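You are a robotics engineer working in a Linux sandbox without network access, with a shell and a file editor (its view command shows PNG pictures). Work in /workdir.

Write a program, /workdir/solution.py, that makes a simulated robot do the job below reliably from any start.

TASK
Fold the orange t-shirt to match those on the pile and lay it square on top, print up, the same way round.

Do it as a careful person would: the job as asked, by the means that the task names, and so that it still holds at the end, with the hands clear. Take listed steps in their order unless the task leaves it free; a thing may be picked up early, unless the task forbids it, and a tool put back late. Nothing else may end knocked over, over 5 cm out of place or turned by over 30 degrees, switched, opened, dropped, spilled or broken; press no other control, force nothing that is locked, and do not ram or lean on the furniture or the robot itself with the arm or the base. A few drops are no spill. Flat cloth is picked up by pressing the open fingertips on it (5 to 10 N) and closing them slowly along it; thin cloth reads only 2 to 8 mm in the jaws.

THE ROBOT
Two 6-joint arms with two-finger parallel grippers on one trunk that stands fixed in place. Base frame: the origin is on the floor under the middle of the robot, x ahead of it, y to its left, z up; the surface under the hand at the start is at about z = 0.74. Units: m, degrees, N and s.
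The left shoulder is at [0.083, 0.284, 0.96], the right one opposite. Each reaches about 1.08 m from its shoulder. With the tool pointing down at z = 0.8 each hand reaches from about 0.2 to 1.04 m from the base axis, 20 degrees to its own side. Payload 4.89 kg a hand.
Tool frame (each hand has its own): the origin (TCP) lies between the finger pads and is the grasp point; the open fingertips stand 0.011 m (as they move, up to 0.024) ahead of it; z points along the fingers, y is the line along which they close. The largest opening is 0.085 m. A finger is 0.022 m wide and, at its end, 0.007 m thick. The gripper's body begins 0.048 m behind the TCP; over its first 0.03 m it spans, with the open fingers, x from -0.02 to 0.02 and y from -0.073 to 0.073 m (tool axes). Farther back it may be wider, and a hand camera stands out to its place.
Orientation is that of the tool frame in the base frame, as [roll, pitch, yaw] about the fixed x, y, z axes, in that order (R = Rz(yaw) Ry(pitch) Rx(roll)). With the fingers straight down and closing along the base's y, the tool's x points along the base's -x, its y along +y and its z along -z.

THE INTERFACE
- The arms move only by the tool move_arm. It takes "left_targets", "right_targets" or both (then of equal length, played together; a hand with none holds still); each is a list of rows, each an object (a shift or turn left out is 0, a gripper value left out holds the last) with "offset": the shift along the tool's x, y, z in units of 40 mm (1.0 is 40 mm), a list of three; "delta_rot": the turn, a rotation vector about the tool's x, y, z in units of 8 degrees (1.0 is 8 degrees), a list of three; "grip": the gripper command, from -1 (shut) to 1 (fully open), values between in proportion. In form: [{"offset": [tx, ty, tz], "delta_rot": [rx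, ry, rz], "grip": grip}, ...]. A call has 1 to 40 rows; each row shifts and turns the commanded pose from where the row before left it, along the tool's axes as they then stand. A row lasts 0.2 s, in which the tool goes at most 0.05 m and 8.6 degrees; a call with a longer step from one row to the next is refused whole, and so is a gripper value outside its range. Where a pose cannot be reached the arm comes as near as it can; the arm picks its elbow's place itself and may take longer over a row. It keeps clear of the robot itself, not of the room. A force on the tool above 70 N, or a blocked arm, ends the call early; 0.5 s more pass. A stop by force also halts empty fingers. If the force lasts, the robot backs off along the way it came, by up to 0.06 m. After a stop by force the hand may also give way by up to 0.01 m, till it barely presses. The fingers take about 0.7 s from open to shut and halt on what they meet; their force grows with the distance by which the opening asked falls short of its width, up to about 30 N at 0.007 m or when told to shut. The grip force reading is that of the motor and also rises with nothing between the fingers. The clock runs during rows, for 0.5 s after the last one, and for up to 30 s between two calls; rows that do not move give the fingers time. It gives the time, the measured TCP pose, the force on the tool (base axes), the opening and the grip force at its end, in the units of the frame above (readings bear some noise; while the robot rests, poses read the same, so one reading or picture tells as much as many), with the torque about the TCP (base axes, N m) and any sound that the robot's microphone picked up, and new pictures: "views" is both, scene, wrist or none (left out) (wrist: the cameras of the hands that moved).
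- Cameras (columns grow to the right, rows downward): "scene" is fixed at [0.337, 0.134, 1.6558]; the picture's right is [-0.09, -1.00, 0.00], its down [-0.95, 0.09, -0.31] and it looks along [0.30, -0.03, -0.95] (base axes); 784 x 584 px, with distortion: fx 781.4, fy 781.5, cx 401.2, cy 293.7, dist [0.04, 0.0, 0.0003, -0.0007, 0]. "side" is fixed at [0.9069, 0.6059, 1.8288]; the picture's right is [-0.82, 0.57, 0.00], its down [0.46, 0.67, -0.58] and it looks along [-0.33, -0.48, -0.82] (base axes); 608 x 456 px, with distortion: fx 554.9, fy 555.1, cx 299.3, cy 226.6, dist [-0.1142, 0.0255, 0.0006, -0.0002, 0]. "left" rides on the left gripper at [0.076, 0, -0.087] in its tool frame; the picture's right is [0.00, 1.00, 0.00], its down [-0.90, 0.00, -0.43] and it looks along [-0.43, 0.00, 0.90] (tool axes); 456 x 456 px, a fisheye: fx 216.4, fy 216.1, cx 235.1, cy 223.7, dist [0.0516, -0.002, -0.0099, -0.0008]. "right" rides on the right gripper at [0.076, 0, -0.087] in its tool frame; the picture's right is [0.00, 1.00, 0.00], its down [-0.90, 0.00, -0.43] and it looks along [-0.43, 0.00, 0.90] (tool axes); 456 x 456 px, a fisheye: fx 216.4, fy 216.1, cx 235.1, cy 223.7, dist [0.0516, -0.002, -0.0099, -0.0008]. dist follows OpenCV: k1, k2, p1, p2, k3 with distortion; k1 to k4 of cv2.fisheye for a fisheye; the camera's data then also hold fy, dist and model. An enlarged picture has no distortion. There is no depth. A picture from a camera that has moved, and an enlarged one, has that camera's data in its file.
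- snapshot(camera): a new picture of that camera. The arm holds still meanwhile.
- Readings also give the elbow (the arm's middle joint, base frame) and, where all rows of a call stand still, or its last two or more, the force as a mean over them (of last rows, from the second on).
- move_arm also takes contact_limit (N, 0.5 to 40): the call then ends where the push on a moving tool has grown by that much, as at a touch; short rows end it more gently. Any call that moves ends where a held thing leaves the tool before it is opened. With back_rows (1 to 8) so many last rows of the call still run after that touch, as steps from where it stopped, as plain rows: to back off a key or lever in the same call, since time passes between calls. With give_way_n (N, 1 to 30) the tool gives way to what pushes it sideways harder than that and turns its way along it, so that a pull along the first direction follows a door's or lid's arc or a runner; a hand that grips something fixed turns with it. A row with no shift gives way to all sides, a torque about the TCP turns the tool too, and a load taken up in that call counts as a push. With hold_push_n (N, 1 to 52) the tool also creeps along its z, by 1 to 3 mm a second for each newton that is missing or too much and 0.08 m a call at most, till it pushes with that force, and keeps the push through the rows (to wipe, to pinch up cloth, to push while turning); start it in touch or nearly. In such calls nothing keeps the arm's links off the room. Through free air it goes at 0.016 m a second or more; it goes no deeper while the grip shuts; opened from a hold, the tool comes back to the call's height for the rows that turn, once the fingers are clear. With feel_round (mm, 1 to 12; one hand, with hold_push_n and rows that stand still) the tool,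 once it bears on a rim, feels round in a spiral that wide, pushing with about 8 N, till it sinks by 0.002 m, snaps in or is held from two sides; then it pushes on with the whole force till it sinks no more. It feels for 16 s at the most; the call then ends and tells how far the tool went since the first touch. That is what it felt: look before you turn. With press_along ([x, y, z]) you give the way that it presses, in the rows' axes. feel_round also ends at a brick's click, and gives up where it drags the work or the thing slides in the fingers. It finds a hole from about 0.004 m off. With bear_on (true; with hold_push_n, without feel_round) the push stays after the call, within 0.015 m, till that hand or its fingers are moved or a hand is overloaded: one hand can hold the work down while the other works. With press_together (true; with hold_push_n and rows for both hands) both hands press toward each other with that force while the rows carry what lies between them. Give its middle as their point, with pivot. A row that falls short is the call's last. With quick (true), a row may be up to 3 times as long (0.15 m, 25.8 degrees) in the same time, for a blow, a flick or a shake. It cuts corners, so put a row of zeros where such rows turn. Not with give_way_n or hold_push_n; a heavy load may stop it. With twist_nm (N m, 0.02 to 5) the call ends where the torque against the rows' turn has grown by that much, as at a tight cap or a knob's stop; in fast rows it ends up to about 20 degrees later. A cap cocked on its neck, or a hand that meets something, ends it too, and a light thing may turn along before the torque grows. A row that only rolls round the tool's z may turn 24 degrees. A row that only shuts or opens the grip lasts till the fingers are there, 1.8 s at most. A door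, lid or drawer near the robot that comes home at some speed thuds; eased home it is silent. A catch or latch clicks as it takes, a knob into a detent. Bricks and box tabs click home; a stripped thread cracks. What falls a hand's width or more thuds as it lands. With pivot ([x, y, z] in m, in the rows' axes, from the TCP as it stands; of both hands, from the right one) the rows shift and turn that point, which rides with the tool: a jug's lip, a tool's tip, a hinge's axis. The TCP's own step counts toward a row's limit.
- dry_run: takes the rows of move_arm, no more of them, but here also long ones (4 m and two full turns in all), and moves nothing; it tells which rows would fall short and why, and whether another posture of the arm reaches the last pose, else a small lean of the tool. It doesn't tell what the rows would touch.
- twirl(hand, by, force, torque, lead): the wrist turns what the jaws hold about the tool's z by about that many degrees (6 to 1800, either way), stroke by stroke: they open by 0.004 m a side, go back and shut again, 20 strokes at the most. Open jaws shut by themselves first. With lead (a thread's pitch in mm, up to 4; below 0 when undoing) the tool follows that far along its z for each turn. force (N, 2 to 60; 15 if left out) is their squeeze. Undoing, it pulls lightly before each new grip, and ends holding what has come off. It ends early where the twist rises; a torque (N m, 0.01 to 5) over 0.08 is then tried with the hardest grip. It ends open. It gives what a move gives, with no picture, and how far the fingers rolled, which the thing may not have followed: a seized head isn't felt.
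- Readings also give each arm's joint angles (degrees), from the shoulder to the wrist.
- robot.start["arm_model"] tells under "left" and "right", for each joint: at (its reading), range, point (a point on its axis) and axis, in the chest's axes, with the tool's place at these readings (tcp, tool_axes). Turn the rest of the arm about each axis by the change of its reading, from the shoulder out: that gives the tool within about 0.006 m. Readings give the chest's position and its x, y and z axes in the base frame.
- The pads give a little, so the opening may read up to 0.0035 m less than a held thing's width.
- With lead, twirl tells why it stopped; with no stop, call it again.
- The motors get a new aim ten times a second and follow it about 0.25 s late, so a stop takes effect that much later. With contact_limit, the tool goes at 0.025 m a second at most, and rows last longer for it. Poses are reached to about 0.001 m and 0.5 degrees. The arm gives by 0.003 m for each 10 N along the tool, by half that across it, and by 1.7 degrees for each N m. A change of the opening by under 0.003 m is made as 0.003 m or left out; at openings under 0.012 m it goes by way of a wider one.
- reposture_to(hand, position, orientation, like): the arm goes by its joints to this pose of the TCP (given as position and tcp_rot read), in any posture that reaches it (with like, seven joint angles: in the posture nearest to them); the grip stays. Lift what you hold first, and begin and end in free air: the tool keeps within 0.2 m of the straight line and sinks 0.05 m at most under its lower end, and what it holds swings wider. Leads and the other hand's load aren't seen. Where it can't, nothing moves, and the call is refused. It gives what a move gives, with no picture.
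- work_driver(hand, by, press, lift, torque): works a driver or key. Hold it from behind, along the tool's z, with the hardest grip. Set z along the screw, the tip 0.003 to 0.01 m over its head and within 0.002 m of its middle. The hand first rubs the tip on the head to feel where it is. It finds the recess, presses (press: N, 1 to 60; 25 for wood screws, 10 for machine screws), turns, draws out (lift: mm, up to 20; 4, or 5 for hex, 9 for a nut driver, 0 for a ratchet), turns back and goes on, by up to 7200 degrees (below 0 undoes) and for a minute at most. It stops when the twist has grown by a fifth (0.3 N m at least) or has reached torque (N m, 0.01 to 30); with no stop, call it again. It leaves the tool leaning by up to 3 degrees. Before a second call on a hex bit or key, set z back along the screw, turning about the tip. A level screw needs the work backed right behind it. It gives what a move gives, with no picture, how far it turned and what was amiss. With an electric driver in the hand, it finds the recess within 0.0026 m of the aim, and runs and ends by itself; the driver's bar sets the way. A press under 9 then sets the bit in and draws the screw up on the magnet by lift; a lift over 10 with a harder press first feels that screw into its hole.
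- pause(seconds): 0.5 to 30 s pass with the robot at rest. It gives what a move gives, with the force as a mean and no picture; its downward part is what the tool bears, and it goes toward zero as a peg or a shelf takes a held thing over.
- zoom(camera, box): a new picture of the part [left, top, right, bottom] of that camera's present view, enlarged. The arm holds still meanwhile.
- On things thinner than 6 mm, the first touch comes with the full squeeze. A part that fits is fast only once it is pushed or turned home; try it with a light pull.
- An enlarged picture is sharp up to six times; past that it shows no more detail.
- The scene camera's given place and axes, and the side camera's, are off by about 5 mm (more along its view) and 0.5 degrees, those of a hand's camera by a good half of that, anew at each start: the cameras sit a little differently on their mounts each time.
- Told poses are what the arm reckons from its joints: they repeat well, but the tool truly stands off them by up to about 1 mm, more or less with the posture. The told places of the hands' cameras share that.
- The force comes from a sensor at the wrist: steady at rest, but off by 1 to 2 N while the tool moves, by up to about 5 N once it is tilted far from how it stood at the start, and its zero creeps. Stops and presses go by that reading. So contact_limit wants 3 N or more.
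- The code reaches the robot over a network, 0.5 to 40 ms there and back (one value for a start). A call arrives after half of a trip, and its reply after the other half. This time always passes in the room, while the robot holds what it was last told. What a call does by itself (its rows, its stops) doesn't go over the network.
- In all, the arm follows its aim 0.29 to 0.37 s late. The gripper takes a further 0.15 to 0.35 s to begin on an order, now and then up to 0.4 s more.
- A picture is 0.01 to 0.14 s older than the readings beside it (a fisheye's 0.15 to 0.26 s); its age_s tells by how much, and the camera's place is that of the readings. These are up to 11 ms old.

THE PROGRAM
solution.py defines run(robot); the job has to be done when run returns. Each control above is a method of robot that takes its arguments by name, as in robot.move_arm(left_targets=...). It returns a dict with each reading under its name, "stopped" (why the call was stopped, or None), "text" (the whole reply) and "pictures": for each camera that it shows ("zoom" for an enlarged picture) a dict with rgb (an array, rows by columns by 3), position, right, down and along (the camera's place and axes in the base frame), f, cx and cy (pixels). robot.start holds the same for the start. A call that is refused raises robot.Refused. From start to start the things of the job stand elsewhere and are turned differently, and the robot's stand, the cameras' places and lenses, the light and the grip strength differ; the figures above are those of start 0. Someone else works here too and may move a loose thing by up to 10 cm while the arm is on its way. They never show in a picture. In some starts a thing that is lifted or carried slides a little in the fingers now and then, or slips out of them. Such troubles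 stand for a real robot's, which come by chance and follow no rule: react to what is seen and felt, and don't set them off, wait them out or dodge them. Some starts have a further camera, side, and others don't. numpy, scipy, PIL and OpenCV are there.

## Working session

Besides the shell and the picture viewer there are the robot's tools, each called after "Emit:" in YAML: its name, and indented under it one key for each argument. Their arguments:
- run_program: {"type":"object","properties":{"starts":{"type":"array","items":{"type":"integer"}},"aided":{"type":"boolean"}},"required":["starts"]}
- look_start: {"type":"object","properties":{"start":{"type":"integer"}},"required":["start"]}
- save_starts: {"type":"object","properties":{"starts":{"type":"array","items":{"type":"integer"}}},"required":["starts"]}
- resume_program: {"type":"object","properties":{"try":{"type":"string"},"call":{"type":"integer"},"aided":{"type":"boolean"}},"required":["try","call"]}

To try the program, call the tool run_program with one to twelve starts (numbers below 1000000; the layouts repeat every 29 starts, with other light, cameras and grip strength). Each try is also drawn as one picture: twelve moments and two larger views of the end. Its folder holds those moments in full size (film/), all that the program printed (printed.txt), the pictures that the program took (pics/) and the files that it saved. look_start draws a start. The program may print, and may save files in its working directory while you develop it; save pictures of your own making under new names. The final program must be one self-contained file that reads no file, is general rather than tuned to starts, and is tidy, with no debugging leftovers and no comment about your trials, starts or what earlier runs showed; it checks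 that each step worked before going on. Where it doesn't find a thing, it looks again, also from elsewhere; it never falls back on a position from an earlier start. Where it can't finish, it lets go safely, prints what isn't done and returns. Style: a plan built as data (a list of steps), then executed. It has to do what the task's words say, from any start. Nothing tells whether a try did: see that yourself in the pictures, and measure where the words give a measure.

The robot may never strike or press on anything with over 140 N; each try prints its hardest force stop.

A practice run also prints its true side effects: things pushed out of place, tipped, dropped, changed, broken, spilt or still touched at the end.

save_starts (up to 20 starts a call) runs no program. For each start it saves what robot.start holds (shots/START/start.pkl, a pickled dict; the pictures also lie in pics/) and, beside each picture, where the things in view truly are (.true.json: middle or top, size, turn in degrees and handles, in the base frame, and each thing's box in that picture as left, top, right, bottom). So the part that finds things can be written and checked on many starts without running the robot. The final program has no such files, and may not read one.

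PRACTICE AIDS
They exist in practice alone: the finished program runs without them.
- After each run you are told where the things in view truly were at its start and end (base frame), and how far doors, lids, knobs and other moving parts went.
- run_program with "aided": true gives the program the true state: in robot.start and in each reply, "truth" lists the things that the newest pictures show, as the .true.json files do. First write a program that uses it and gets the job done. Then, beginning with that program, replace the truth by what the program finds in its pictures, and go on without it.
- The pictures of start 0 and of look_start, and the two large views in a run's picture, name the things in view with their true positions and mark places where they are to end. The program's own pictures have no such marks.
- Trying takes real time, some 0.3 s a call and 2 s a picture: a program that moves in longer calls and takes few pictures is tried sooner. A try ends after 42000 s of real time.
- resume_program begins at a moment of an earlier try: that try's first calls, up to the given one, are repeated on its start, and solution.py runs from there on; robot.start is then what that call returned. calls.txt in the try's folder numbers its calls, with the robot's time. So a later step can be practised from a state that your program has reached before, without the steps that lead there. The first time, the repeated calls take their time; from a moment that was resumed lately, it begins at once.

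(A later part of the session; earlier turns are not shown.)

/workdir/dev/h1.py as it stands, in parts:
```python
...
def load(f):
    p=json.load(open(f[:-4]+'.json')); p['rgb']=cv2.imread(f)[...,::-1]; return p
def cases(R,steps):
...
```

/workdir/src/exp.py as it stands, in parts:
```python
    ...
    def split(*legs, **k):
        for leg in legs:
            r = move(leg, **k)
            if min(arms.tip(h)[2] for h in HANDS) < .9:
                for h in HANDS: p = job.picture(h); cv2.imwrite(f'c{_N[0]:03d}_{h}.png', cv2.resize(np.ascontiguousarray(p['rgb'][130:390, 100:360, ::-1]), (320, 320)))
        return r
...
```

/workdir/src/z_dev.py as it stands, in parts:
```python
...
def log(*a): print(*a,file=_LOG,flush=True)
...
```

View /workdir/view/a.jpg

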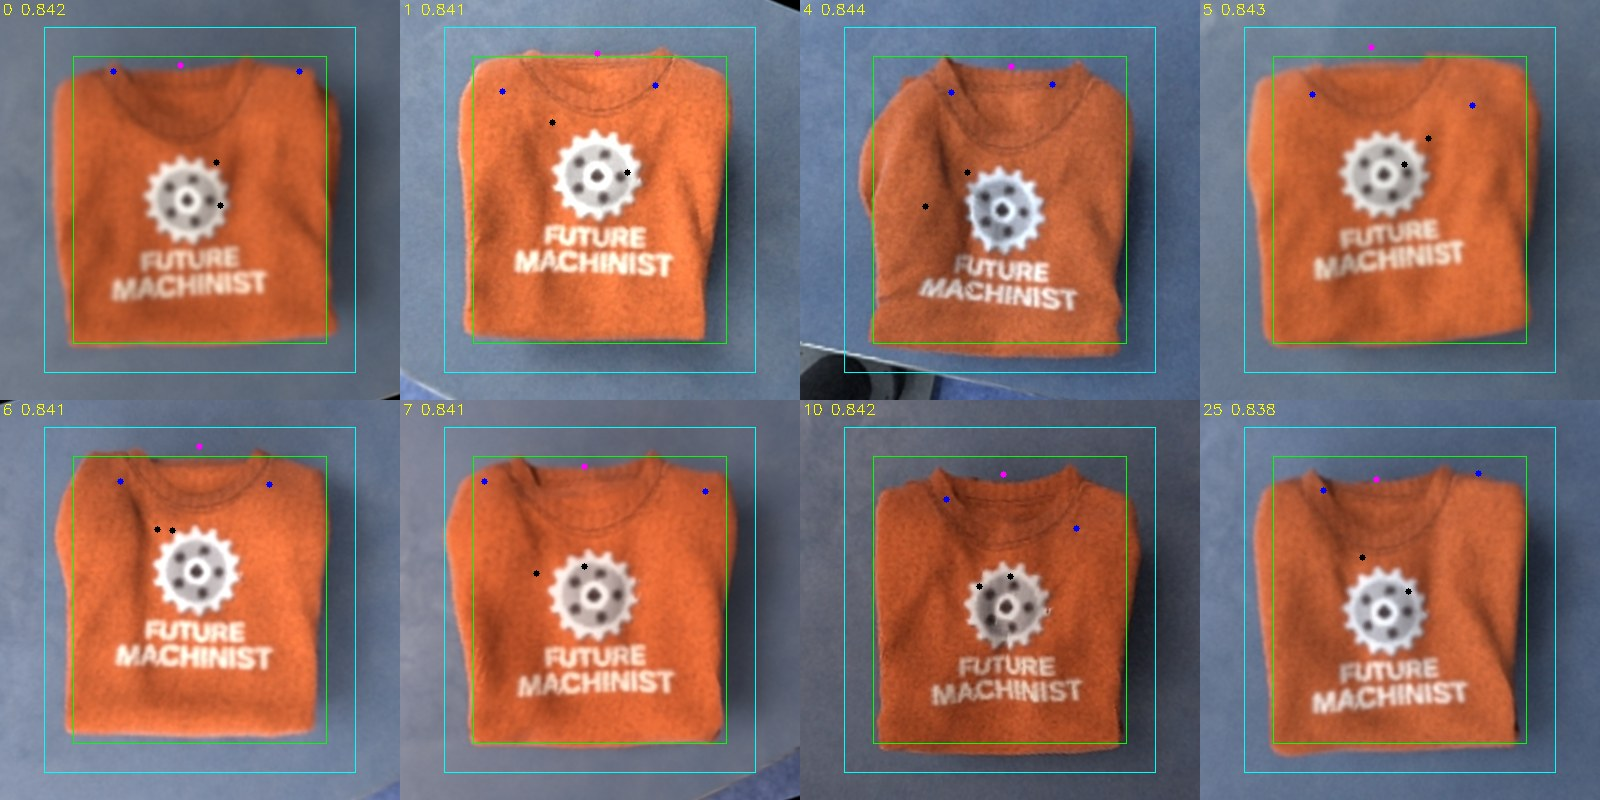

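```bash
cd /workdir; for s in 2 3 8 9; do echo "--- $s"; grep -E "^==|SETBACK|area|hem |cut" runs/029_start$s/log.txt | cut -c1-110 | tr '\n' ';' | sed 's/     //g' | cut -c1-3000; echo; ls runs/029_start$s/m*.png | xargs -n1 basename | tr '\n' ' '; echo; done; cat dev/maps.py
```

```text
--- 2
== survey;area 0.0400 print 0.0005 [0.697, -0.085];== take_tip;area 0.0361 print 0.0007 [0.691, -0.074];hem None;== take_opposite_tip;area 0.0498 print 0.0000 [0.706, 0.179];== lay_out;== see_hem;area 0.0734 print 0.0000 [0.659, -0.041];hem None;== lay_out;SETBACK lay_out stopped in row 2 (left hand): the held thing left the tool; the commanded pose is now the meas;== find_shirt;area 0.0399 print 0.0013 [0.813, -0.023];== take_tip;area 0.0391 print 0.0020 [0.814, -0.014];hem None;== take_opposite_tip;area 0.0505 print 0.0000 [0.727, 0.224];== lay_out;== see_hem;area 0.0955 print 0.0000 [0.684, 0.001];hem None;== lay_out;== see_hem;area 0.1246 print 0.0000 [0.726, 0.021];hem None;SETBACK see_hem the shirt hasn't come open take a tip;== take_tip;area 0.1262 print 0.0000 [0.726, 0.021];hem None;== take_opposite_tip;area 0.0464 print 0.0000 [0.682, 0.197];== lay_out;== see_hem;area 0.1058 print 0.0000 [0.693, 0.006];hem None;== lay_out;== see_hem;area 0.1114 print 0.0000 [0.715, 0.01];hem None;SETBACK see_hem the shirt hasn't come open take a tip;

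m007_survey.png m009_take_tip.png m017_take_opposite_tip.png m027_see_hem.png m046_find_shirt.png m048_take_tip.png m057_take_opposite_tip.png m067_see_hem.png m078_see_hem.png m081_take_tip.png m090_take_opposite_tip.png m100_see_hem.png m111_see_hem.png 
--- 3
== survey;area 0.0373 print 0.0005 [0.732, 0.096];== take_tip;area 0.0348 print 0.0007 [0.728, 0.1];hem None;== take_opposite_tip;area 0.0560 print 0.0046 [0.705, 0.348];== lay_out;== see_hem;area 0.1190 print 0.0000 [0.705, 0.13];hem [[0.925, 0.217], [0.789, -0.091]];== pull_straight;== check_flat;area 0.1679 print 0.0000 [0.711, 0.102];hem [[0.946, 0.258], [0.943, -0.071]];== fold_first_side;area 0.1662 print 0.0000 [0.711, 0.102];== smooth_first_sleeve;area 0.1267 print 0.0000 [0.712, 0.133];== fold_second_side;area 0.1035 print 0.0000 [0.731, 0.166];SETBACK fold_second_side the collar isn't where it was None;== find_shirt;area 0.1046 print 0.0000 [0.73, 0.164];== take_tip;area 0.1049 print 0.0000 [0.731, 0.167];hem None;== take_opposite_tip;area 0.0488 print 0.0000 [0.725, 0.391];== lay_out;== see_hem;area 0.0979 print 0.0012 [0.666, 0.169];hem None;== lay_out;== see_hem;area 0.0818 print 0.0000 [0.639, 0.174];hem None;SETBACK see_hem the shirt hasn't come open take a tip;== take_tip;area 0.0821 print 0.0000 [0.64, 0.173];hem None;== take_opposite_tip;area 0.0463 print 0.0000 [0.737, 0.41];== lay_out;== see_hem;area 0.0898 print 0.0000 [0.657, 0.192];hem None;== lay_out;== see_hem;area 0.0715 print 0.0000 [0.621, 0.181];hem None;SETBACK see_hem the shirt hasn't come open take a tip;

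m007_survey.png m009_take_tip.png m018_take_opposite_tip.png m028_see_hem.png m038_check_flat.png m040_fold_first_side.png m053_smooth_first_sleeve.png m059_fold_second_side.png m067_find_shirt.png m069_take_tip.png m078_take_opposite_tip.png m088_see_hem.png m099_see_hem.png m102_take_tip.png m111_take_opposite_tip.png m121_see_hem.png m131_see_hem.png 
--- 8
== survey;area 0.0385 print 0.0004 [0.705, -0.039];== take_tip;area 0.0359 print 0.0007 [0.699, -0.031];hem None;== take_opposite_tip;area 0.0531 print 0.0036 [0.726, 0.409];== lay_out;== see_hem;area 0.1056 print 0.0000 [0.673, 0.17];hem None;== lay_out;== see_hem;area 0.0799 print 0.0000 [0.662, 0.24];hem None;SETBACK see_hem the shirt hasn't come open take a tip;== take_tip;area 0.0803 print 0.0000 [0.666, 0.238];hem None;== take_opposite_tip;area 0.0468 print 0.0000 [0.739, 0.416];== lay_out;== see_hem;area 0.1069 print 0.0018 [0.691, 0.214];hem None;== lay_out;== see_hem;area 0.1266 print 0.0000 [0.705, 0.19];hem [[0.939, 0.269], [0.798, -0.029]];== pull_straight;== check_flat;area 0.1688 print 0.0000 [0.713, 0.152];hem [[0.954, 0.314], [0.946, -0.015]];== pull_straight;== check_flat;area 0.1721 print 0.0000 [0.711, 0.147];hem [[0.95, 0.316], [0.952, -0.016]];== pull_straight;== check_flat;area 0.1714 print 0.0000 [0.707, 0.146];== fold_first_side;area 0.1704 print 0.0000 [0.707, 0.147];== smooth_first_sleeve;area 0.1317 print 0.0000 [0.704, 0.178];== fold_second_side;area 0.1325 print 0.0000 [0.705, 0.179];== smooth_second_sleeve;area 0.1019 print 0.0000 [0.704, 0.152];== even_sides;area 0.1026 print 0.0000 [0.704, 0.153];== fold_hem;area 0.1028 print 0.0000 [0.705, 0.153];== draw_pile_near;== take_bundle;area 0.0515 print 0.0000 [0.589, 0.148];== stack;== pat_down;cut;

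m007_survey.png m009_take_tip.png m017_take_opposite_tip.png m027_see_hem.png m037_see_hem.png m040_take_tip.png m049_take_opposite_tip.png m059_see_hem.png m069_see_hem.png m079_check_flat.png m089_check_flat.png m099_check_flat.png m101_fold_first_side.png m114_smooth_first_sleeve.png m120_fold_second_side.png m133_smooth_second_sleeve.png m139_even_sides.png m141_fold_hem.png m153_take_bundle.png 
--- 9
== survey;area 0.0380 print 0.0007 [0.637, -0.002];== take_tip;area 0.0364 print 0.0009 [0.628, 0.006];hem None;== take_opposite_tip;area 0.0574 print 0.0057 [0.637, 0.477];== lay_out;== see_hem;area 0.1208 print 0.0000 [0.605, 0.256];hem [[0.821, 0.351], [0.689, 0.035]];== pull_straight;== check_flat;area 0.1741 print 0.0000 [0.624, 0.101];hem [[0.877, 0.245], [0.847, -0.087]];== fold_first_side;area 0.1725 print 0.0000 [0.623, 0.102];== smooth_first_sleeve;area 0.1335 print 0.0000 [0.626, 0.135];== fold_second_side;area 0.1174 print 0.0000 [0.643, 0.153];== smooth_second_sleeve;area 0.0873 print 0.0000 [0.645, 0.124];== even_sides;area 0.0866 print 0.0000 [0.653, 0.117];== fold_hem;area 0.0864 print 0.0000 [0.652, 0.116];SETBACK fold_hem the shirt is shorter than it should be None;== find_shirt;area 0.0866 print 0.0000 [0.654, 0.113];== take_tip;area 0.0883 print 0.0000 [0.652, 0.116];hem None;== take_opposite_tip;area 0.0479 print 0.0000 [0.655, 0.479];== lay_out;== see_hem;area 0.0919 print 0.0015 [0.556, 0.278];hem None;== lay_out;== see_hem;area 0.1565 print 0.0072 [0.631, 0.281];hem [[0.389, 0.125], [0.715, 0.022]];== pull_straight;== check_flat;area 0.1473 print 0.0000 [0.654, 0.092];hem [[0.875, 0.239], [0.847, -0.095]];== pull_straight;== check_flat;area 0.1561 print 0.0000 [0.643, 0.097];hem [[0.869, 0.247], [0.842, -0.082]];== pull_straight;== check_flat;area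 0.1487 print 0.0000 [0.651, 0.102];SETBACK check_flat the shirt doesn't lie flat with its print down take a tip;== take_tip;area 0.1503 print 0.0000 [0.651, 0.102];hem [[0.874, 0.238], [0.847, -0.093]];== take_opposite_tip;area 0.0709 print 0.0000 [0.659, 0.459];== lay_out;== see_hem;cut;

m007_survey.png m009_take_tip.png m017_take_opposite_tip.png m027_see_hem.png m037_check_flat.png m039_fold_first_side.png m052_smooth_first_sleeve.png m058_fold_second_side.png m071_smooth_second_sleeve.png m077_even_sides.png m079_fold_hem.png m087_find_shirt.png m089_take_tip.png m098_take_opposite_tip.png m108_see_hem.png m119_see_hem.png m129_check_flat.png m139_check_flat.png m149_check_flat.png m152_take_tip.png m161_take_opposite_tip.png 
"""maps.py ROUND [cols] [size] [starts..]: the maps of each try in a row"""
import sys,glob,cv2,numpy as np,os
R=sys.argv[1]; cols=int(sys.argv[2]); S=int(sys.argv[3]); rows=[]; pat=os.environ.get('PAT','m*.png'); crop=int(os.environ.get('CROP',45))
ds=[glob.glob(f'/workdir/runs/{R}_start{n}')[0] for n in sys.argv[4:]] or sorted(glob.glob(f'/workdir/runs/{R}_start*'),key=lambda s:int(s.split('start')[1]))
ims=[]
for d in ds:
    F=sorted(sum([glob.glob(d+'/'+p) for p in pat.split(',')],[])); F=[f for f in F if 'survey' not in f]; row=[]
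    for f in F[:cols if not os.environ.get('FLOW') else None]:
        im=cv2.imread(f); im=cv2.resize(im[crop:-crop or None,crop:-crop or None],(S,S),interpolation=cv2.INTER_AREA if S<360 else cv2.INTER_CUBIC); cv2.putText(im,d.split('start')[1]+' '+os.path.basename(f)[1:-4],(2,12),0,.42,(0,255,255),1); row.append(im)
    ims+=row if os.environ.get('FLOW') else row+[np.zeros((S,S,3),'u1')]*(cols-len(row))
ims+=[ims[0]*0]*(-len(ims)%cols)
cv2.imwrite('/workdir/view/a.jpg',np.vstack([np.hstack(ims[i:i+cols]) for i in range(0,len(ims),cols)]),[1,85])
```

```bash
cd /workdir; PAT='m*take_tip.png,m*opposite_tip.png,m*see_hem.png' python3 dev/maps.py 029 11 180 2 3 8 9; FLOW=1 PAT='m*take_tip.png,m*opposite_tip.png,m*see_hem.png' python3 dev/maps.py 029 6 300 2 3
```

```text
(no output)
```

View /workdir/view/a.jpg

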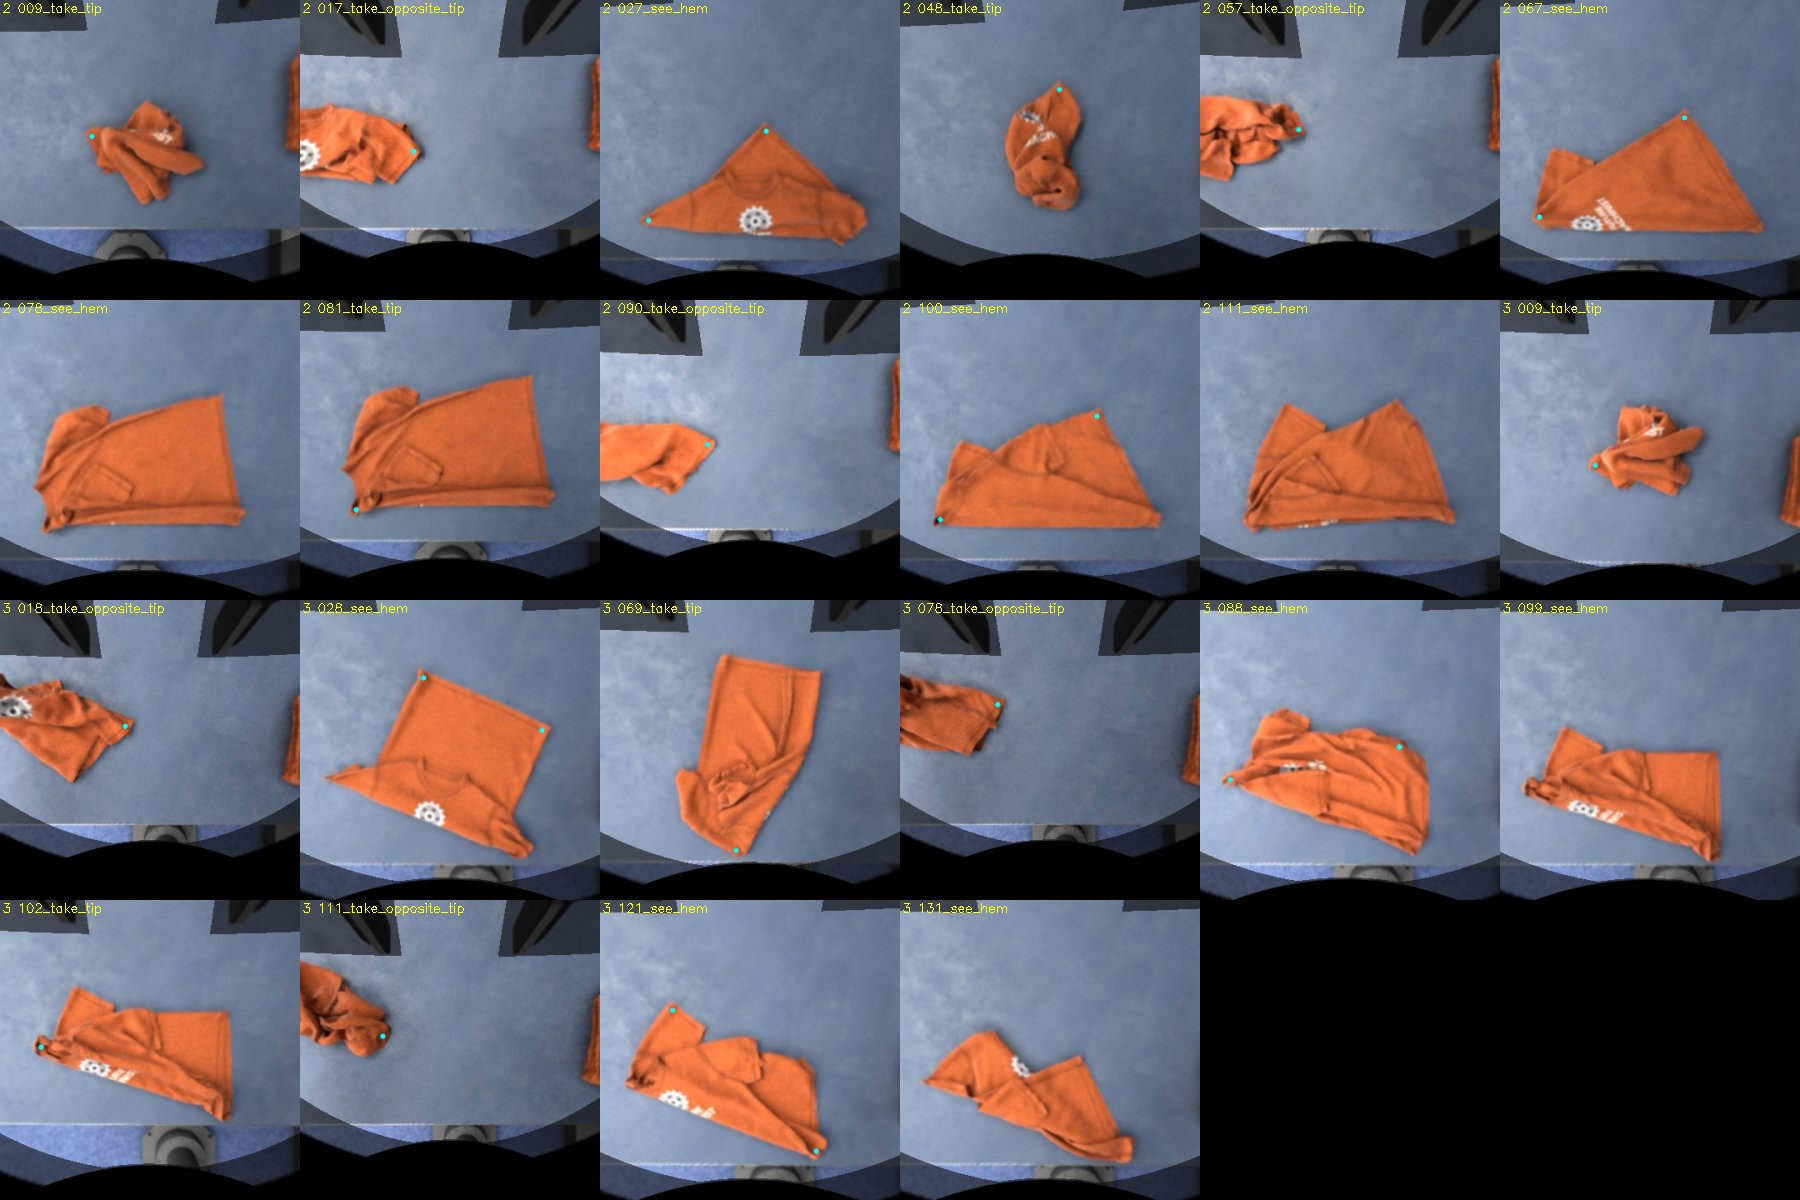

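```bash
cd /workdir; FLOW=1 PAT='m*take_tip.png,m*opposite_tip.png,m*see_hem.png,m*check_flat.png' python3 dev/maps.py 029 6 300 8 9
```

```text
(no output)
```

View /workdir/view/a.jpg

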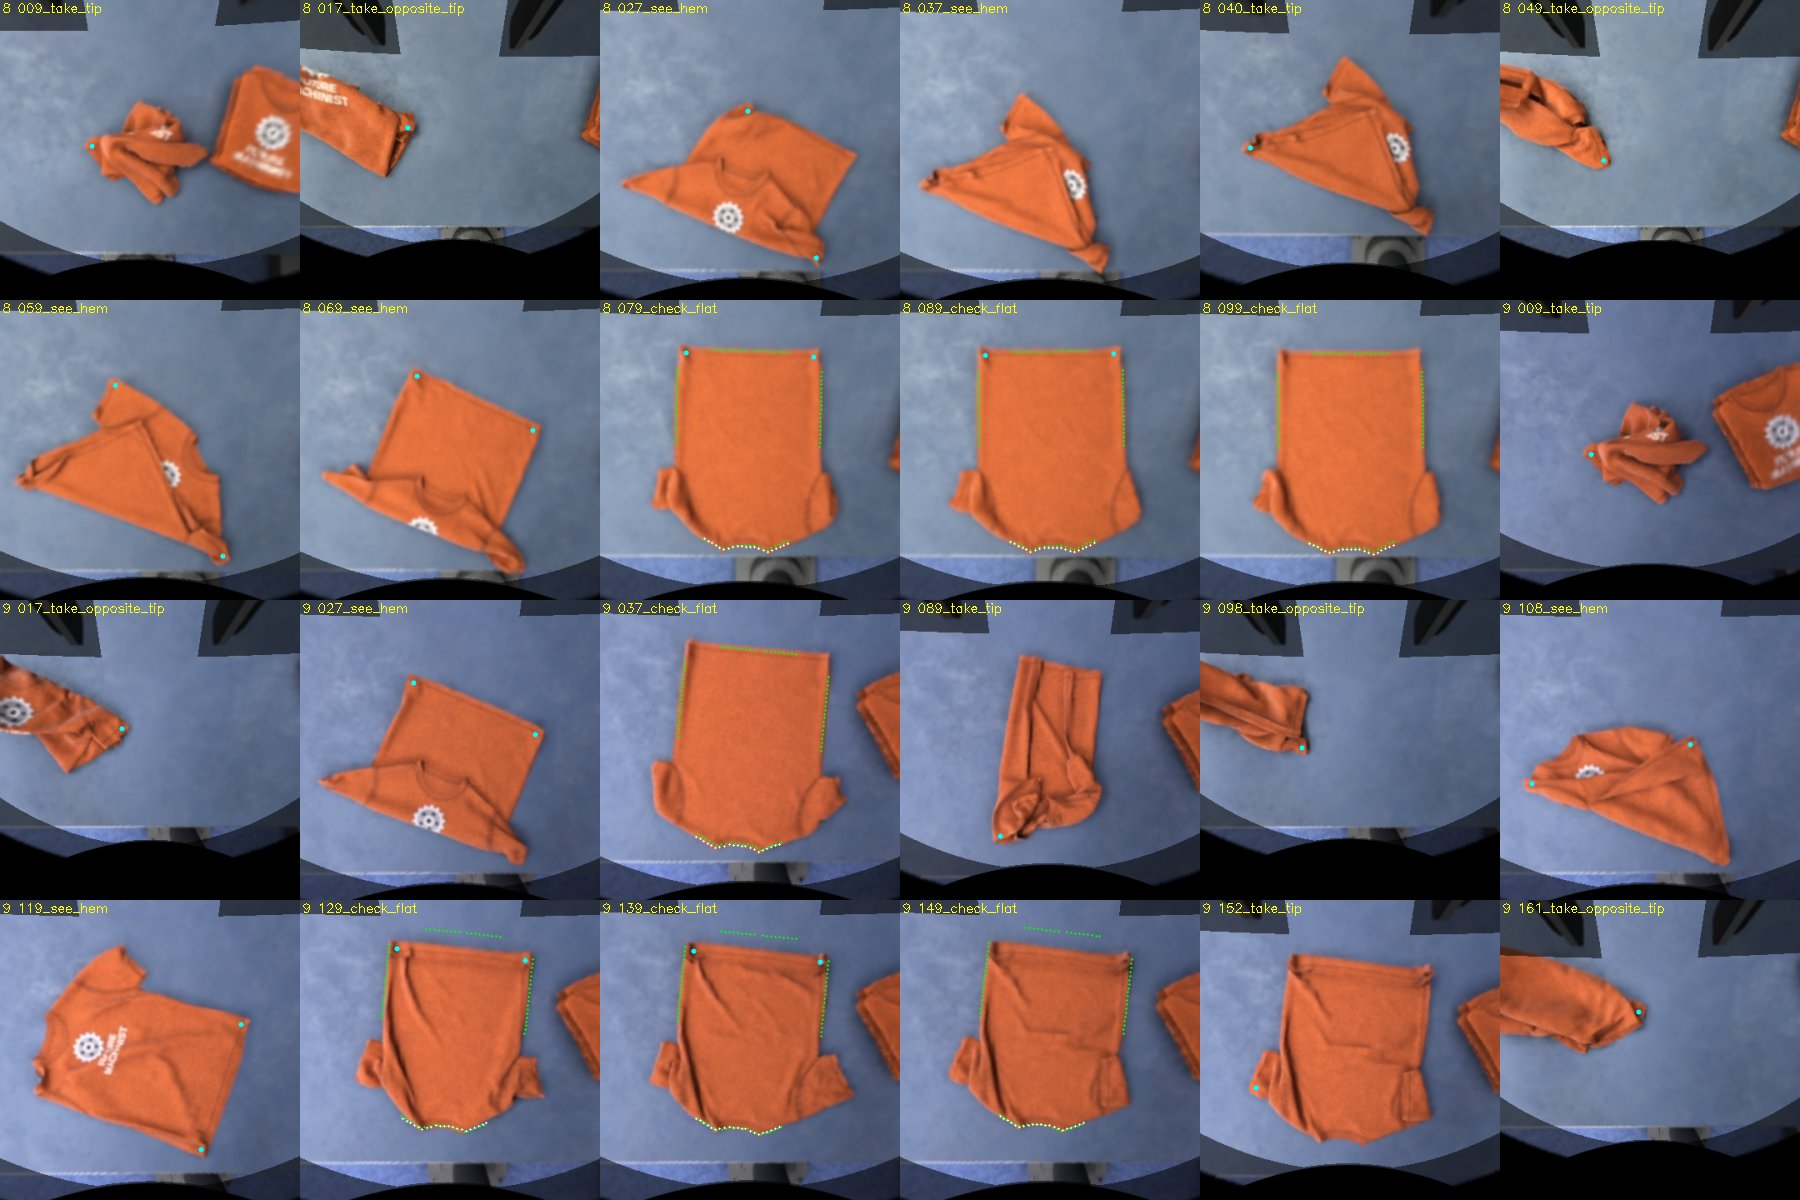

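```bash
cd /workdir; cat > dev/cases.py <<'E'
import glob,re,os,pickle
out=[]
for d in sorted(glob.glob('/workdir/runs/*_start*')):
    if not os.path.exists(d+'/log.txt'): continue
    L=open(d+'/log.txt').read().split('\n'); step=None; n=0; tee=None; lay=0
    for i,l in enumerate(L):
        if l.startswith('== '):
            step=l[3:]
            if step=='take_tip': lay=0
            if step=='lay_out': lay+=1
        m=re.match(r'#(\d+) snapshot',l)
        if m: n=int(m[1]); tee=None
        if l.startswith('     tee'): tee=l[9:]
        if l.startswith('     hem ') and step in('see_hem',):
            f=f'{d}/m{n:03d}_{step}.png'
            if os.path.exists(f): out.append((f,lay,'None' in l,tee))
pickle.dump(out,open('/workdir/dev/cases.pkl','wb'))
from collections import Counter
print(Counter((o[1],o[2]) for o in out))
print([ (o[0].split('runs/')[1][:-12],o[1]) for o in out if o[2]])
E
python3 dev/cases.py; ls runs/029_start2/pics | head -30; cat runs/029_start2/calls.txt | sed -n 20,48p | cut -c1-100
```

```text
Counter({(1, False): 51, (1, True): 30, (2, False): 14, (2, True): 12})
[('015_start15/m075', 1), ('015_start15/m114', 1), ('015_start2/m027', 1), ('015_start2/m038', 2), ('015_start2/m060', 1), ('015_start22/m077', 1), ('015_start25/m027', 1), ('015_start25/m037', 2), ('015_start25/m087', 1), ('015_start27/m076', 1), ('015_start3/m075', 1), ('015_start6/m028', 1), ('015_start6/m096', 1), ('015_start6/m107', 2), ('016_start19/m027', 1), ('016_start2/m027', 1), ('016_start2/m038', 2), ('016_start2/m060', 1), ('016_start8/m027', 1), ('016_start8/m090', 1), ('017_start52/m027', 1), ('017_start53/m027', 1), ('017_start53/m038', 2), ('018_start2/m155', 1), ('018_start2/m166', 2), ('018_start6/m159', 1), ('018_start73/m104', 1), ('018_start73/m115', 2),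 ('018_start73/m137', 1), ('029_start2/m027', 1), ('029_start2/m067', 1), ('029_start2/m078', 2), ('029_start2/m100', 1), ('029_start2/m111', 2), ('029_start3/m088', 1), ('029_start3/m099', 2), ('029_start3/m121', 1), ('029_start3/m131', 2), ('029_start8/m027', 1), ('029_start8/m037', 2), ('029_start8/m059', 1), ('029_start9/m108', 1)]
000_left.json
000_left.png
000_right.json
000_right.png
000_scene.json
000_scene.png
000_side.json
000_side.png
002_left.json
002_left.png
003_right.json
003_right.png
005_right.json
005_right.png
008_right.json
008_right.png
011_left.json
011_left.png
022_right.json
022_right.png
036_left.json
036_left.png
055_right.json
055_right.png
057_right.json
057_right.png
060_left.json
060_left.png
061_right.json
061_right.png
20 39.9 s move_arm
21 43.2 s move_arm
22 46.0 s move_arm
23 49.5 s move_arm
24 51.2 s move_arm
25 52.3 s move_arm
26 54.6 s move_arm
27 54.6 s snapshot
28 57.1 s move_arm
29 60.1 s move_arm
30 61.9 s move_arm
31 64.6 s move_arm
32 67.4 s move_arm
33 70.0 s move_arm
34 72.7 s move_arm
35 75.4 s move_arm
36 78.1 s move_arm
37 79.6 s move_arm
38 80.7 s move_arm
39 84.2 s move_arm
40 86.1 s move_arm
41 86.1 s snapshot
42 88.3 s move_arm
43 88.3 s snapshot
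44 94.8 s move_arm
45 94.8 s snapshot
46 94.8 s snapshot
47 96.7 s move_arm
48 96.7 s snapshot
```

```bash
cd /workdir; cat > dev/cv.py <<'E'
import pickle,cv2,numpy as np,sys
C=[c for c in pickle.load(open('/workdir/dev/cases.pkl','rb')) if c[2]]
ims=[]
for i,(f,lay,_,tee) in enumerate(C):
    im=cv2.resize(cv2.imread(f)[55:-45,50:-50],(250,250),interpolation=cv2.INTER_AREA)
    cv2.putText(im,f"{i} {f.split('runs/')[1][:-12].replace('_start',':')} L{lay}",(2,12),0,.42,(0,255,255),1); ims.append(im)
cols=7; ims+=[ims[0]*0]*(-len(ims)%cols)
cv2.imwrite('/workdir/view/a.jpg',np.vstack([np.hstack(ims[i:i+cols]) for i in range(0,len(ims),cols)]),[1,85])
E
python3 dev/cv.py; cat dev/h1.py
```

```text
import sys,glob,json,re,cv2,numpy as np
g={}; exec(''.join(open(f'/workdir/src/{f}.py').read() for f in ('a_motion','b_sight','c_job')),g); globals().update(g)
def load(f):
    p=json.load(open(f[:-4]+'.json')); p['rgb']=cv2.imread(f)[...,::-1]; return p
def cases(R,steps):
    for d in sorted(glob.glob(f'/workdir/runs/{R}_start*')):
        L=open(d+'/log.txt').read(); m=re.search(r'work (\[.*?\]) (-?\d+) .*table .* pile (\[.*?\]) (-?\d+) (\[.*?\])',L)
        work=Frame(np.array(eval(m[1])),int(m[2])); pile=Pile(Frame(np.array(eval(m[3])),int(m[4])),*eval(m[5]))
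        for f in sorted(glob.glob(d+'/m*.png')):
            n=int(f.split('/m')[-1][:3])
            if not any(s in f for s in steps): continue
            P=[x for k in (n+1,n) for x in glob.glob(d+f'/pics/{k:03d}_*.png') if 'left' in x or 'right' in x]
            if not P: continue
            pl=Map(load(P[0]),work.at(0,.23),.45,TABLE_Z+.004)
            try: yield f.split('runs/')[1],work,Patch(pl,~pl.cover(pile.corners(.012),pile.top))
            except Setback: pass
if __name__=='__main__':
  for R in ('010','011'):
    for name,work,cloth in cases(R,('spread','pull_straight','lay_out')):
        out=[]
        for turn in (0,180):
            fr=Frame(work.at(0,.46*(turn>0)),work.angle+turn)
            sides=outline((HEM[0],HEM[1]-.15),HEM)
            edge=np.hstack([sides,HEM_EDGE]); hem=np.percentile(fr.coords(cloth.points)[1],98)
            body,_=cloth.fit(Frame(fr.at(0,hem-HEM[1]),fr.angle),edge)
            out.append('%.3f'%cloth.misfit(body,edge)+' '+' '.join('%.3f'%cloth.misfit(body,e) for e in (one_side(sides,1),one_side(sides,-1),HEM_EDGE)))
        print(name,'area %.3f print %.4f'%(cloth.area,cloth.print_area),' | '.join(out))
```

View /workdir/view/a.jpg

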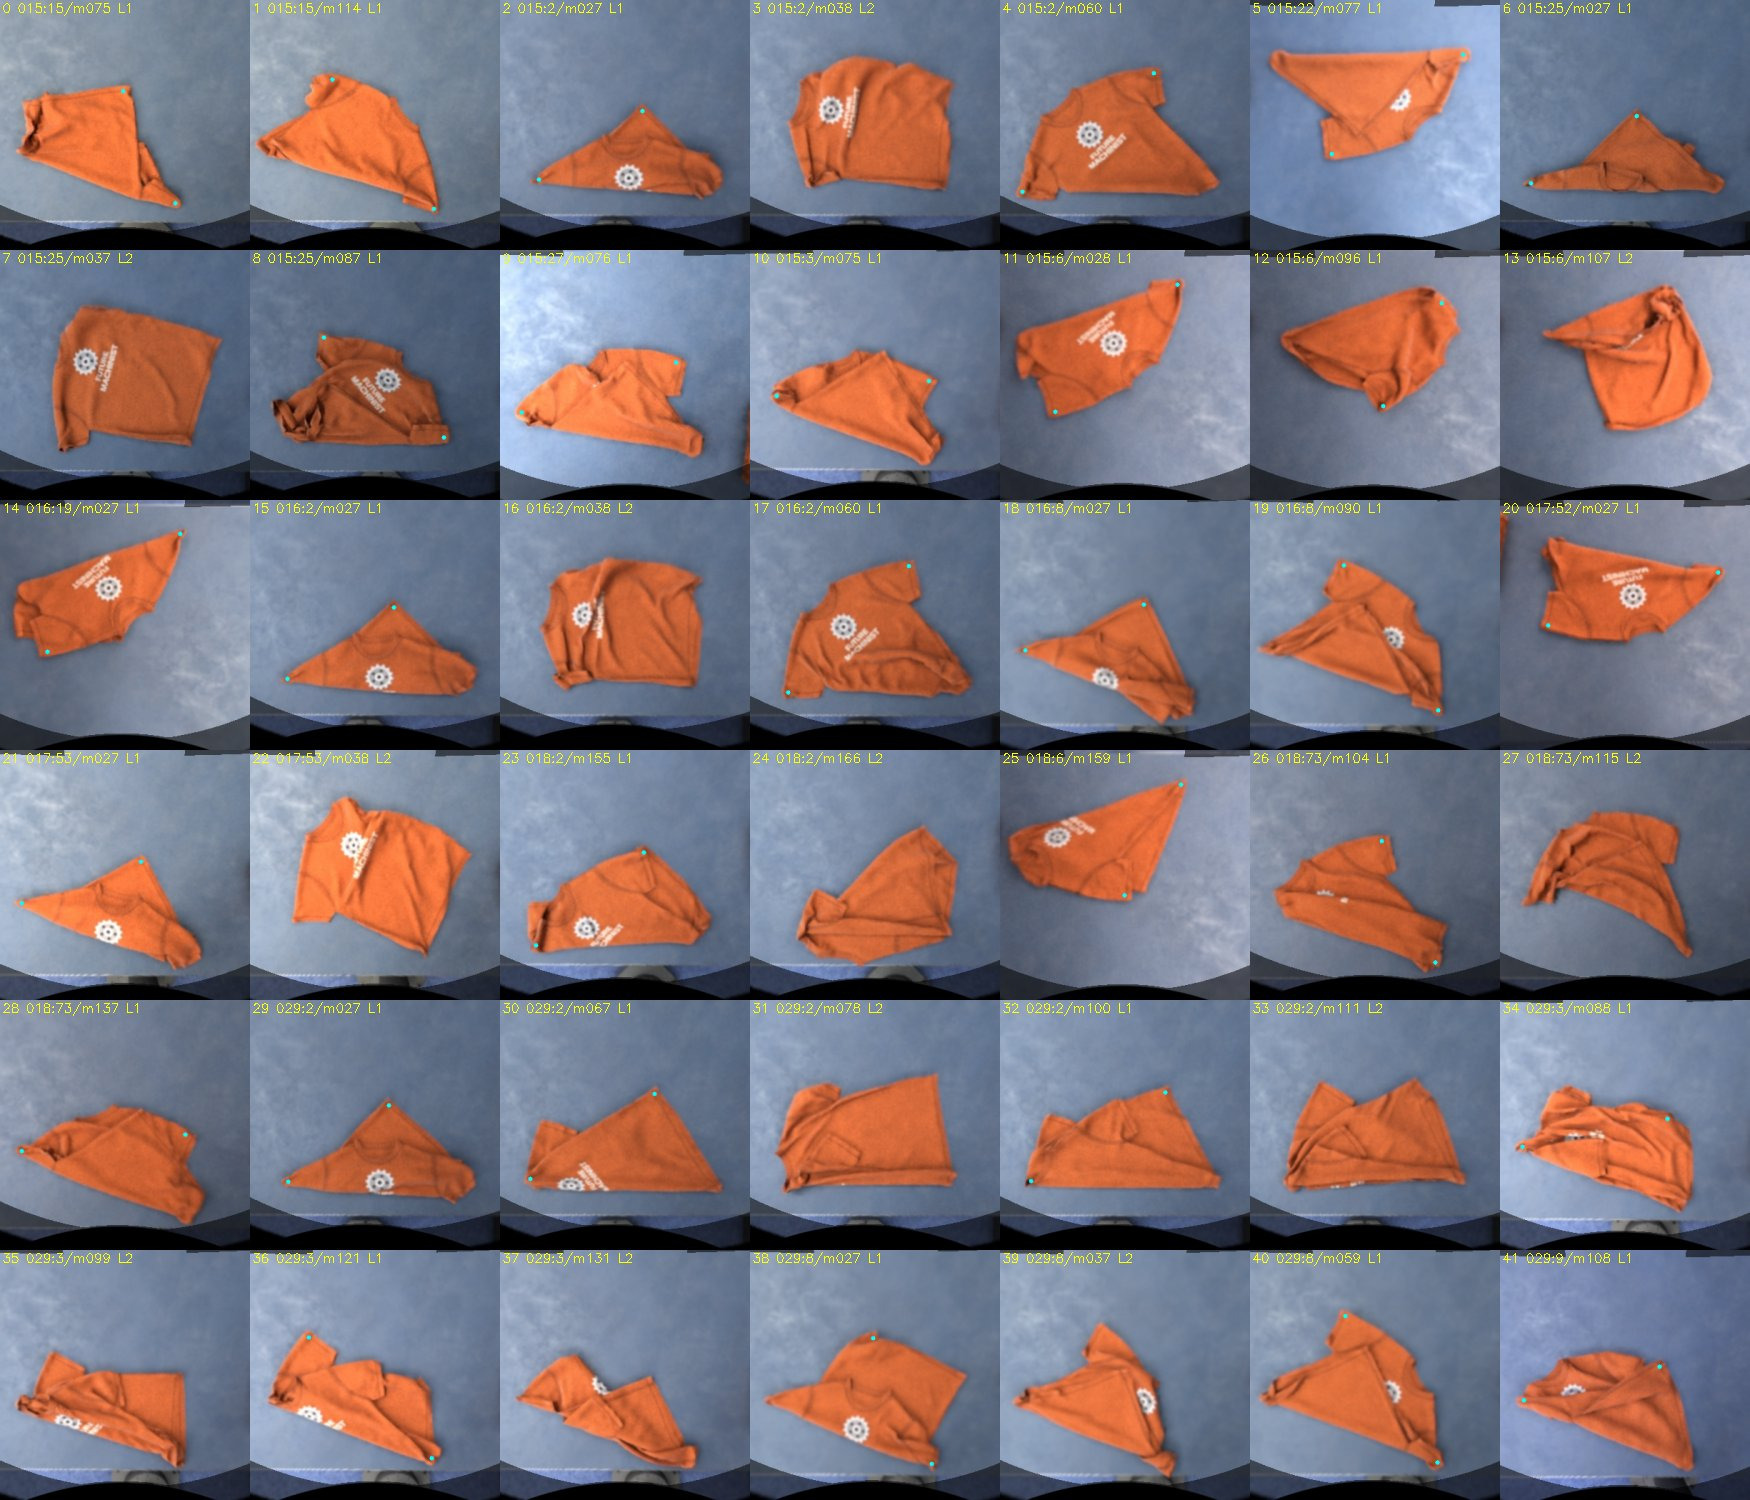

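```bash
cd /workdir; cat dev/m19.py | head -30; for d in runs/018_start* runs/029_start*; do r=$(grep -E "^     rect" $d/log.txt | tail -1); st=$(grep -c "^     stack" $d/log.txt); [ $st -gt 0 ] && python3 - "$d" "$r" <<'E'
import sys,numpy as np
r=sys.argv[2].split('rect')[1].strip()
if r!='None':
    c=np.array(eval(r))[:,:2]; print(sys.argv[1][5:],np.round([np.linalg.norm(c[i]-c[i-1]) for i in range(4)],3))
E
done; python3 - <<'E'
import json,glob
for f in glob.glob('/workdir/shots/0/pics/*scene.true.json'):
    x=json.load(open(f)); x=x if isinstance(x,list) else x['things']
    for t in x: print({k:v for k,v in t.items() if k!='box'})
E
ls runs/019_start100; cat runs/019_start100/printed.txt
```

```text
import sys; sys.path.insert(0,'/workdir/dev')
from fin import *
R=sys.argv[1]
for n in sorted([d.split('start')[1] for d in glob.glob(f'/workdir/runs/{R}_start*')],key=int):
    d=f'/workdir/runs/{R}_start{n}'; t=truepile(n); c=np.array(t['centre'][:2]); free,ph=('right','left') if c[1]>0 else ('left','right'); pile=Pile(Frame(c,t['yaw']-90),.215,.244,.8); s=SIDE[ph]
    F=sorted(glob.glob(d+f'/pics/*_{free}.png'))
    def patch(f,z):
        pl=Map(load(f),np.array([.7,0]),.45,z); return Patch(pl,~pl.cover(pile.corners(.012),.8))
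    cl=patch(F[-5],.744); a=0 if pile.frame.along[0]<0 else 180; g0=Frame(cl.middle-.22*direction_of(a),a)
    body=cl.fit(g0,np.hstack([COLLAR_EDGE,SIDE_EDGE,HEM_EDGE]),.08,30); neck=cl.fit(body,COLLAR_EDGE,.02,8).origin; sh=Frame(neck,heading(body.at(0,HEM[1])-neck))
    S=[cl.ends(sh,k*s*u)[0] for k in (1,-1) for u in (.13,.16,.19)]
    st=patch(F[-2],.747); nk=st.fit(sh,COLLAR_EDGE); col=sh.coords(nk.origin)[1]
    b=patch(F[-1],.752); c0,f0=np.median([b.ends(sh,u) for u in np.linspace(-.06,.06,7)],axis=0)
    p=load(sorted(glob.glob(d+f'/pics/*_{ph}.png'))[-1]); top=Patch(Map(p,c,.3,.817)); fr=pile.frame
    gear=find_print(Map(p,c,.2,.83),fr.angle+np.arange(-12,13,1))[0]; gu,gv=fr.coords(gear.origin)
    fold=np.median([top.ends(fr,u)[1] for u in np.linspace(-.06,.06,7)]); tips=min(top.ends(fr,u)[0] for u in np.linspace(-.08,.08,17))
    print(n,'shoulders',*['%3.0f'%(1e3*x) for x in S],'| neck v %3.0f bundle %3.0f %3.0f neck-fold %3.0f'%(1e3*col,1e3*c0,1e3*f0,1e3*(f0-col)),'| tips %4.0f gear %4.0f fold %4.0f  gear-fold %4.0f u %3.0f skew %3.0f'%(1e3*tips,1e3*gv,1e3*fold,1e3*(fold-gv),1e3*gu,gear.angle-fr.angle))
018_start2 [0.308 0.442 0.109 0.365]
018_start59 [0.224 0.202 0.196 0.168]
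018_start6 [0.135 0.31  0.335 0.52 ]
018_start61 [0.177 0.224 0.187 0.23 ]
018_start63 [0.218 0.21  0.212 0.196]
018_start66 [0.193 0.232 0.186 0.221]
018_start68 [0.209 0.197 0.215 0.193]
018_start69 [0.223 0.176 0.231 0.188]
018_start71 [0.222 0.188 0.221 0.198]
018_start77 [0.206 0.194 0.192 0.213]
018_start79 [0.221 0.211 0.223 0.186]
029_start0 [0.221 0.216 0.218 0.209]
029_start1 [0.219 0.213 0.225 0.185]
029_start10 [0.208 0.212 0.213 0.198]
029_start25 [0.209 0.221 0.196 0.21 ]
029_start4 [0.211 0.161 0.248 0.202]
029_start5 [0.216 0.231 0.225 0.213]
029_start6 [0.203 0.237 0.202 0.221]
029_start7 [0.22  0.217 0.198 0.216]
{'name': 'orange t-shirt', 'centre': [0.629, 0.073, 0.766], 'corners': [[0.749, 0.074, 0.743], [0.659, 0.22, 0.748], [0.5, 0.076, 0.745], [0.598, -0.057, 0.77]], 'top_z': 0.82, 'own_corners': [[0.57, 0.067, 0.746], [0.609, 0.104, 0.742], [0.629, 0.038, 0.741], [0.67, 0.213, 0.747]], 'lies_open': 0.21, 'neck': [0.679, 0.098, 0.742]}
{'name': 'folded orange t-shirt', 'centre': [0.668, -0.303, 0.792], 'size': [0.215, 0.244, 0.021], 'yaw': -117.0, 'tilt': 0, 'foot_top_z': [0.781, 0.802]}
{'name': 'folded orange t-shirt', 'centre': [0.674, -0.298, 0.771], 'size': [0.215, 0.244, 0.021], 'yaw': -116.0, 'tilt': 0, 'foot_top_z': [0.759, 0.783]}
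{'name': 'folded orange t-shirt', 'centre': [0.667, -0.3, 0.75], 'size': [0.215, 0.244, 0.021], 'yaw': -118.0, 'tilt': 0, 'foot_top_z': [0.738, 0.762]}
calls.txt
film
film.png
pics
printed.txt
solution.py
The shirt reaches at most 1.0 cm over the pile's edges, its print lies 0.1 cm off the middle, and nothing sticks out by more than 0.3 cm.
The shirt is folded and lies on the pile.
```

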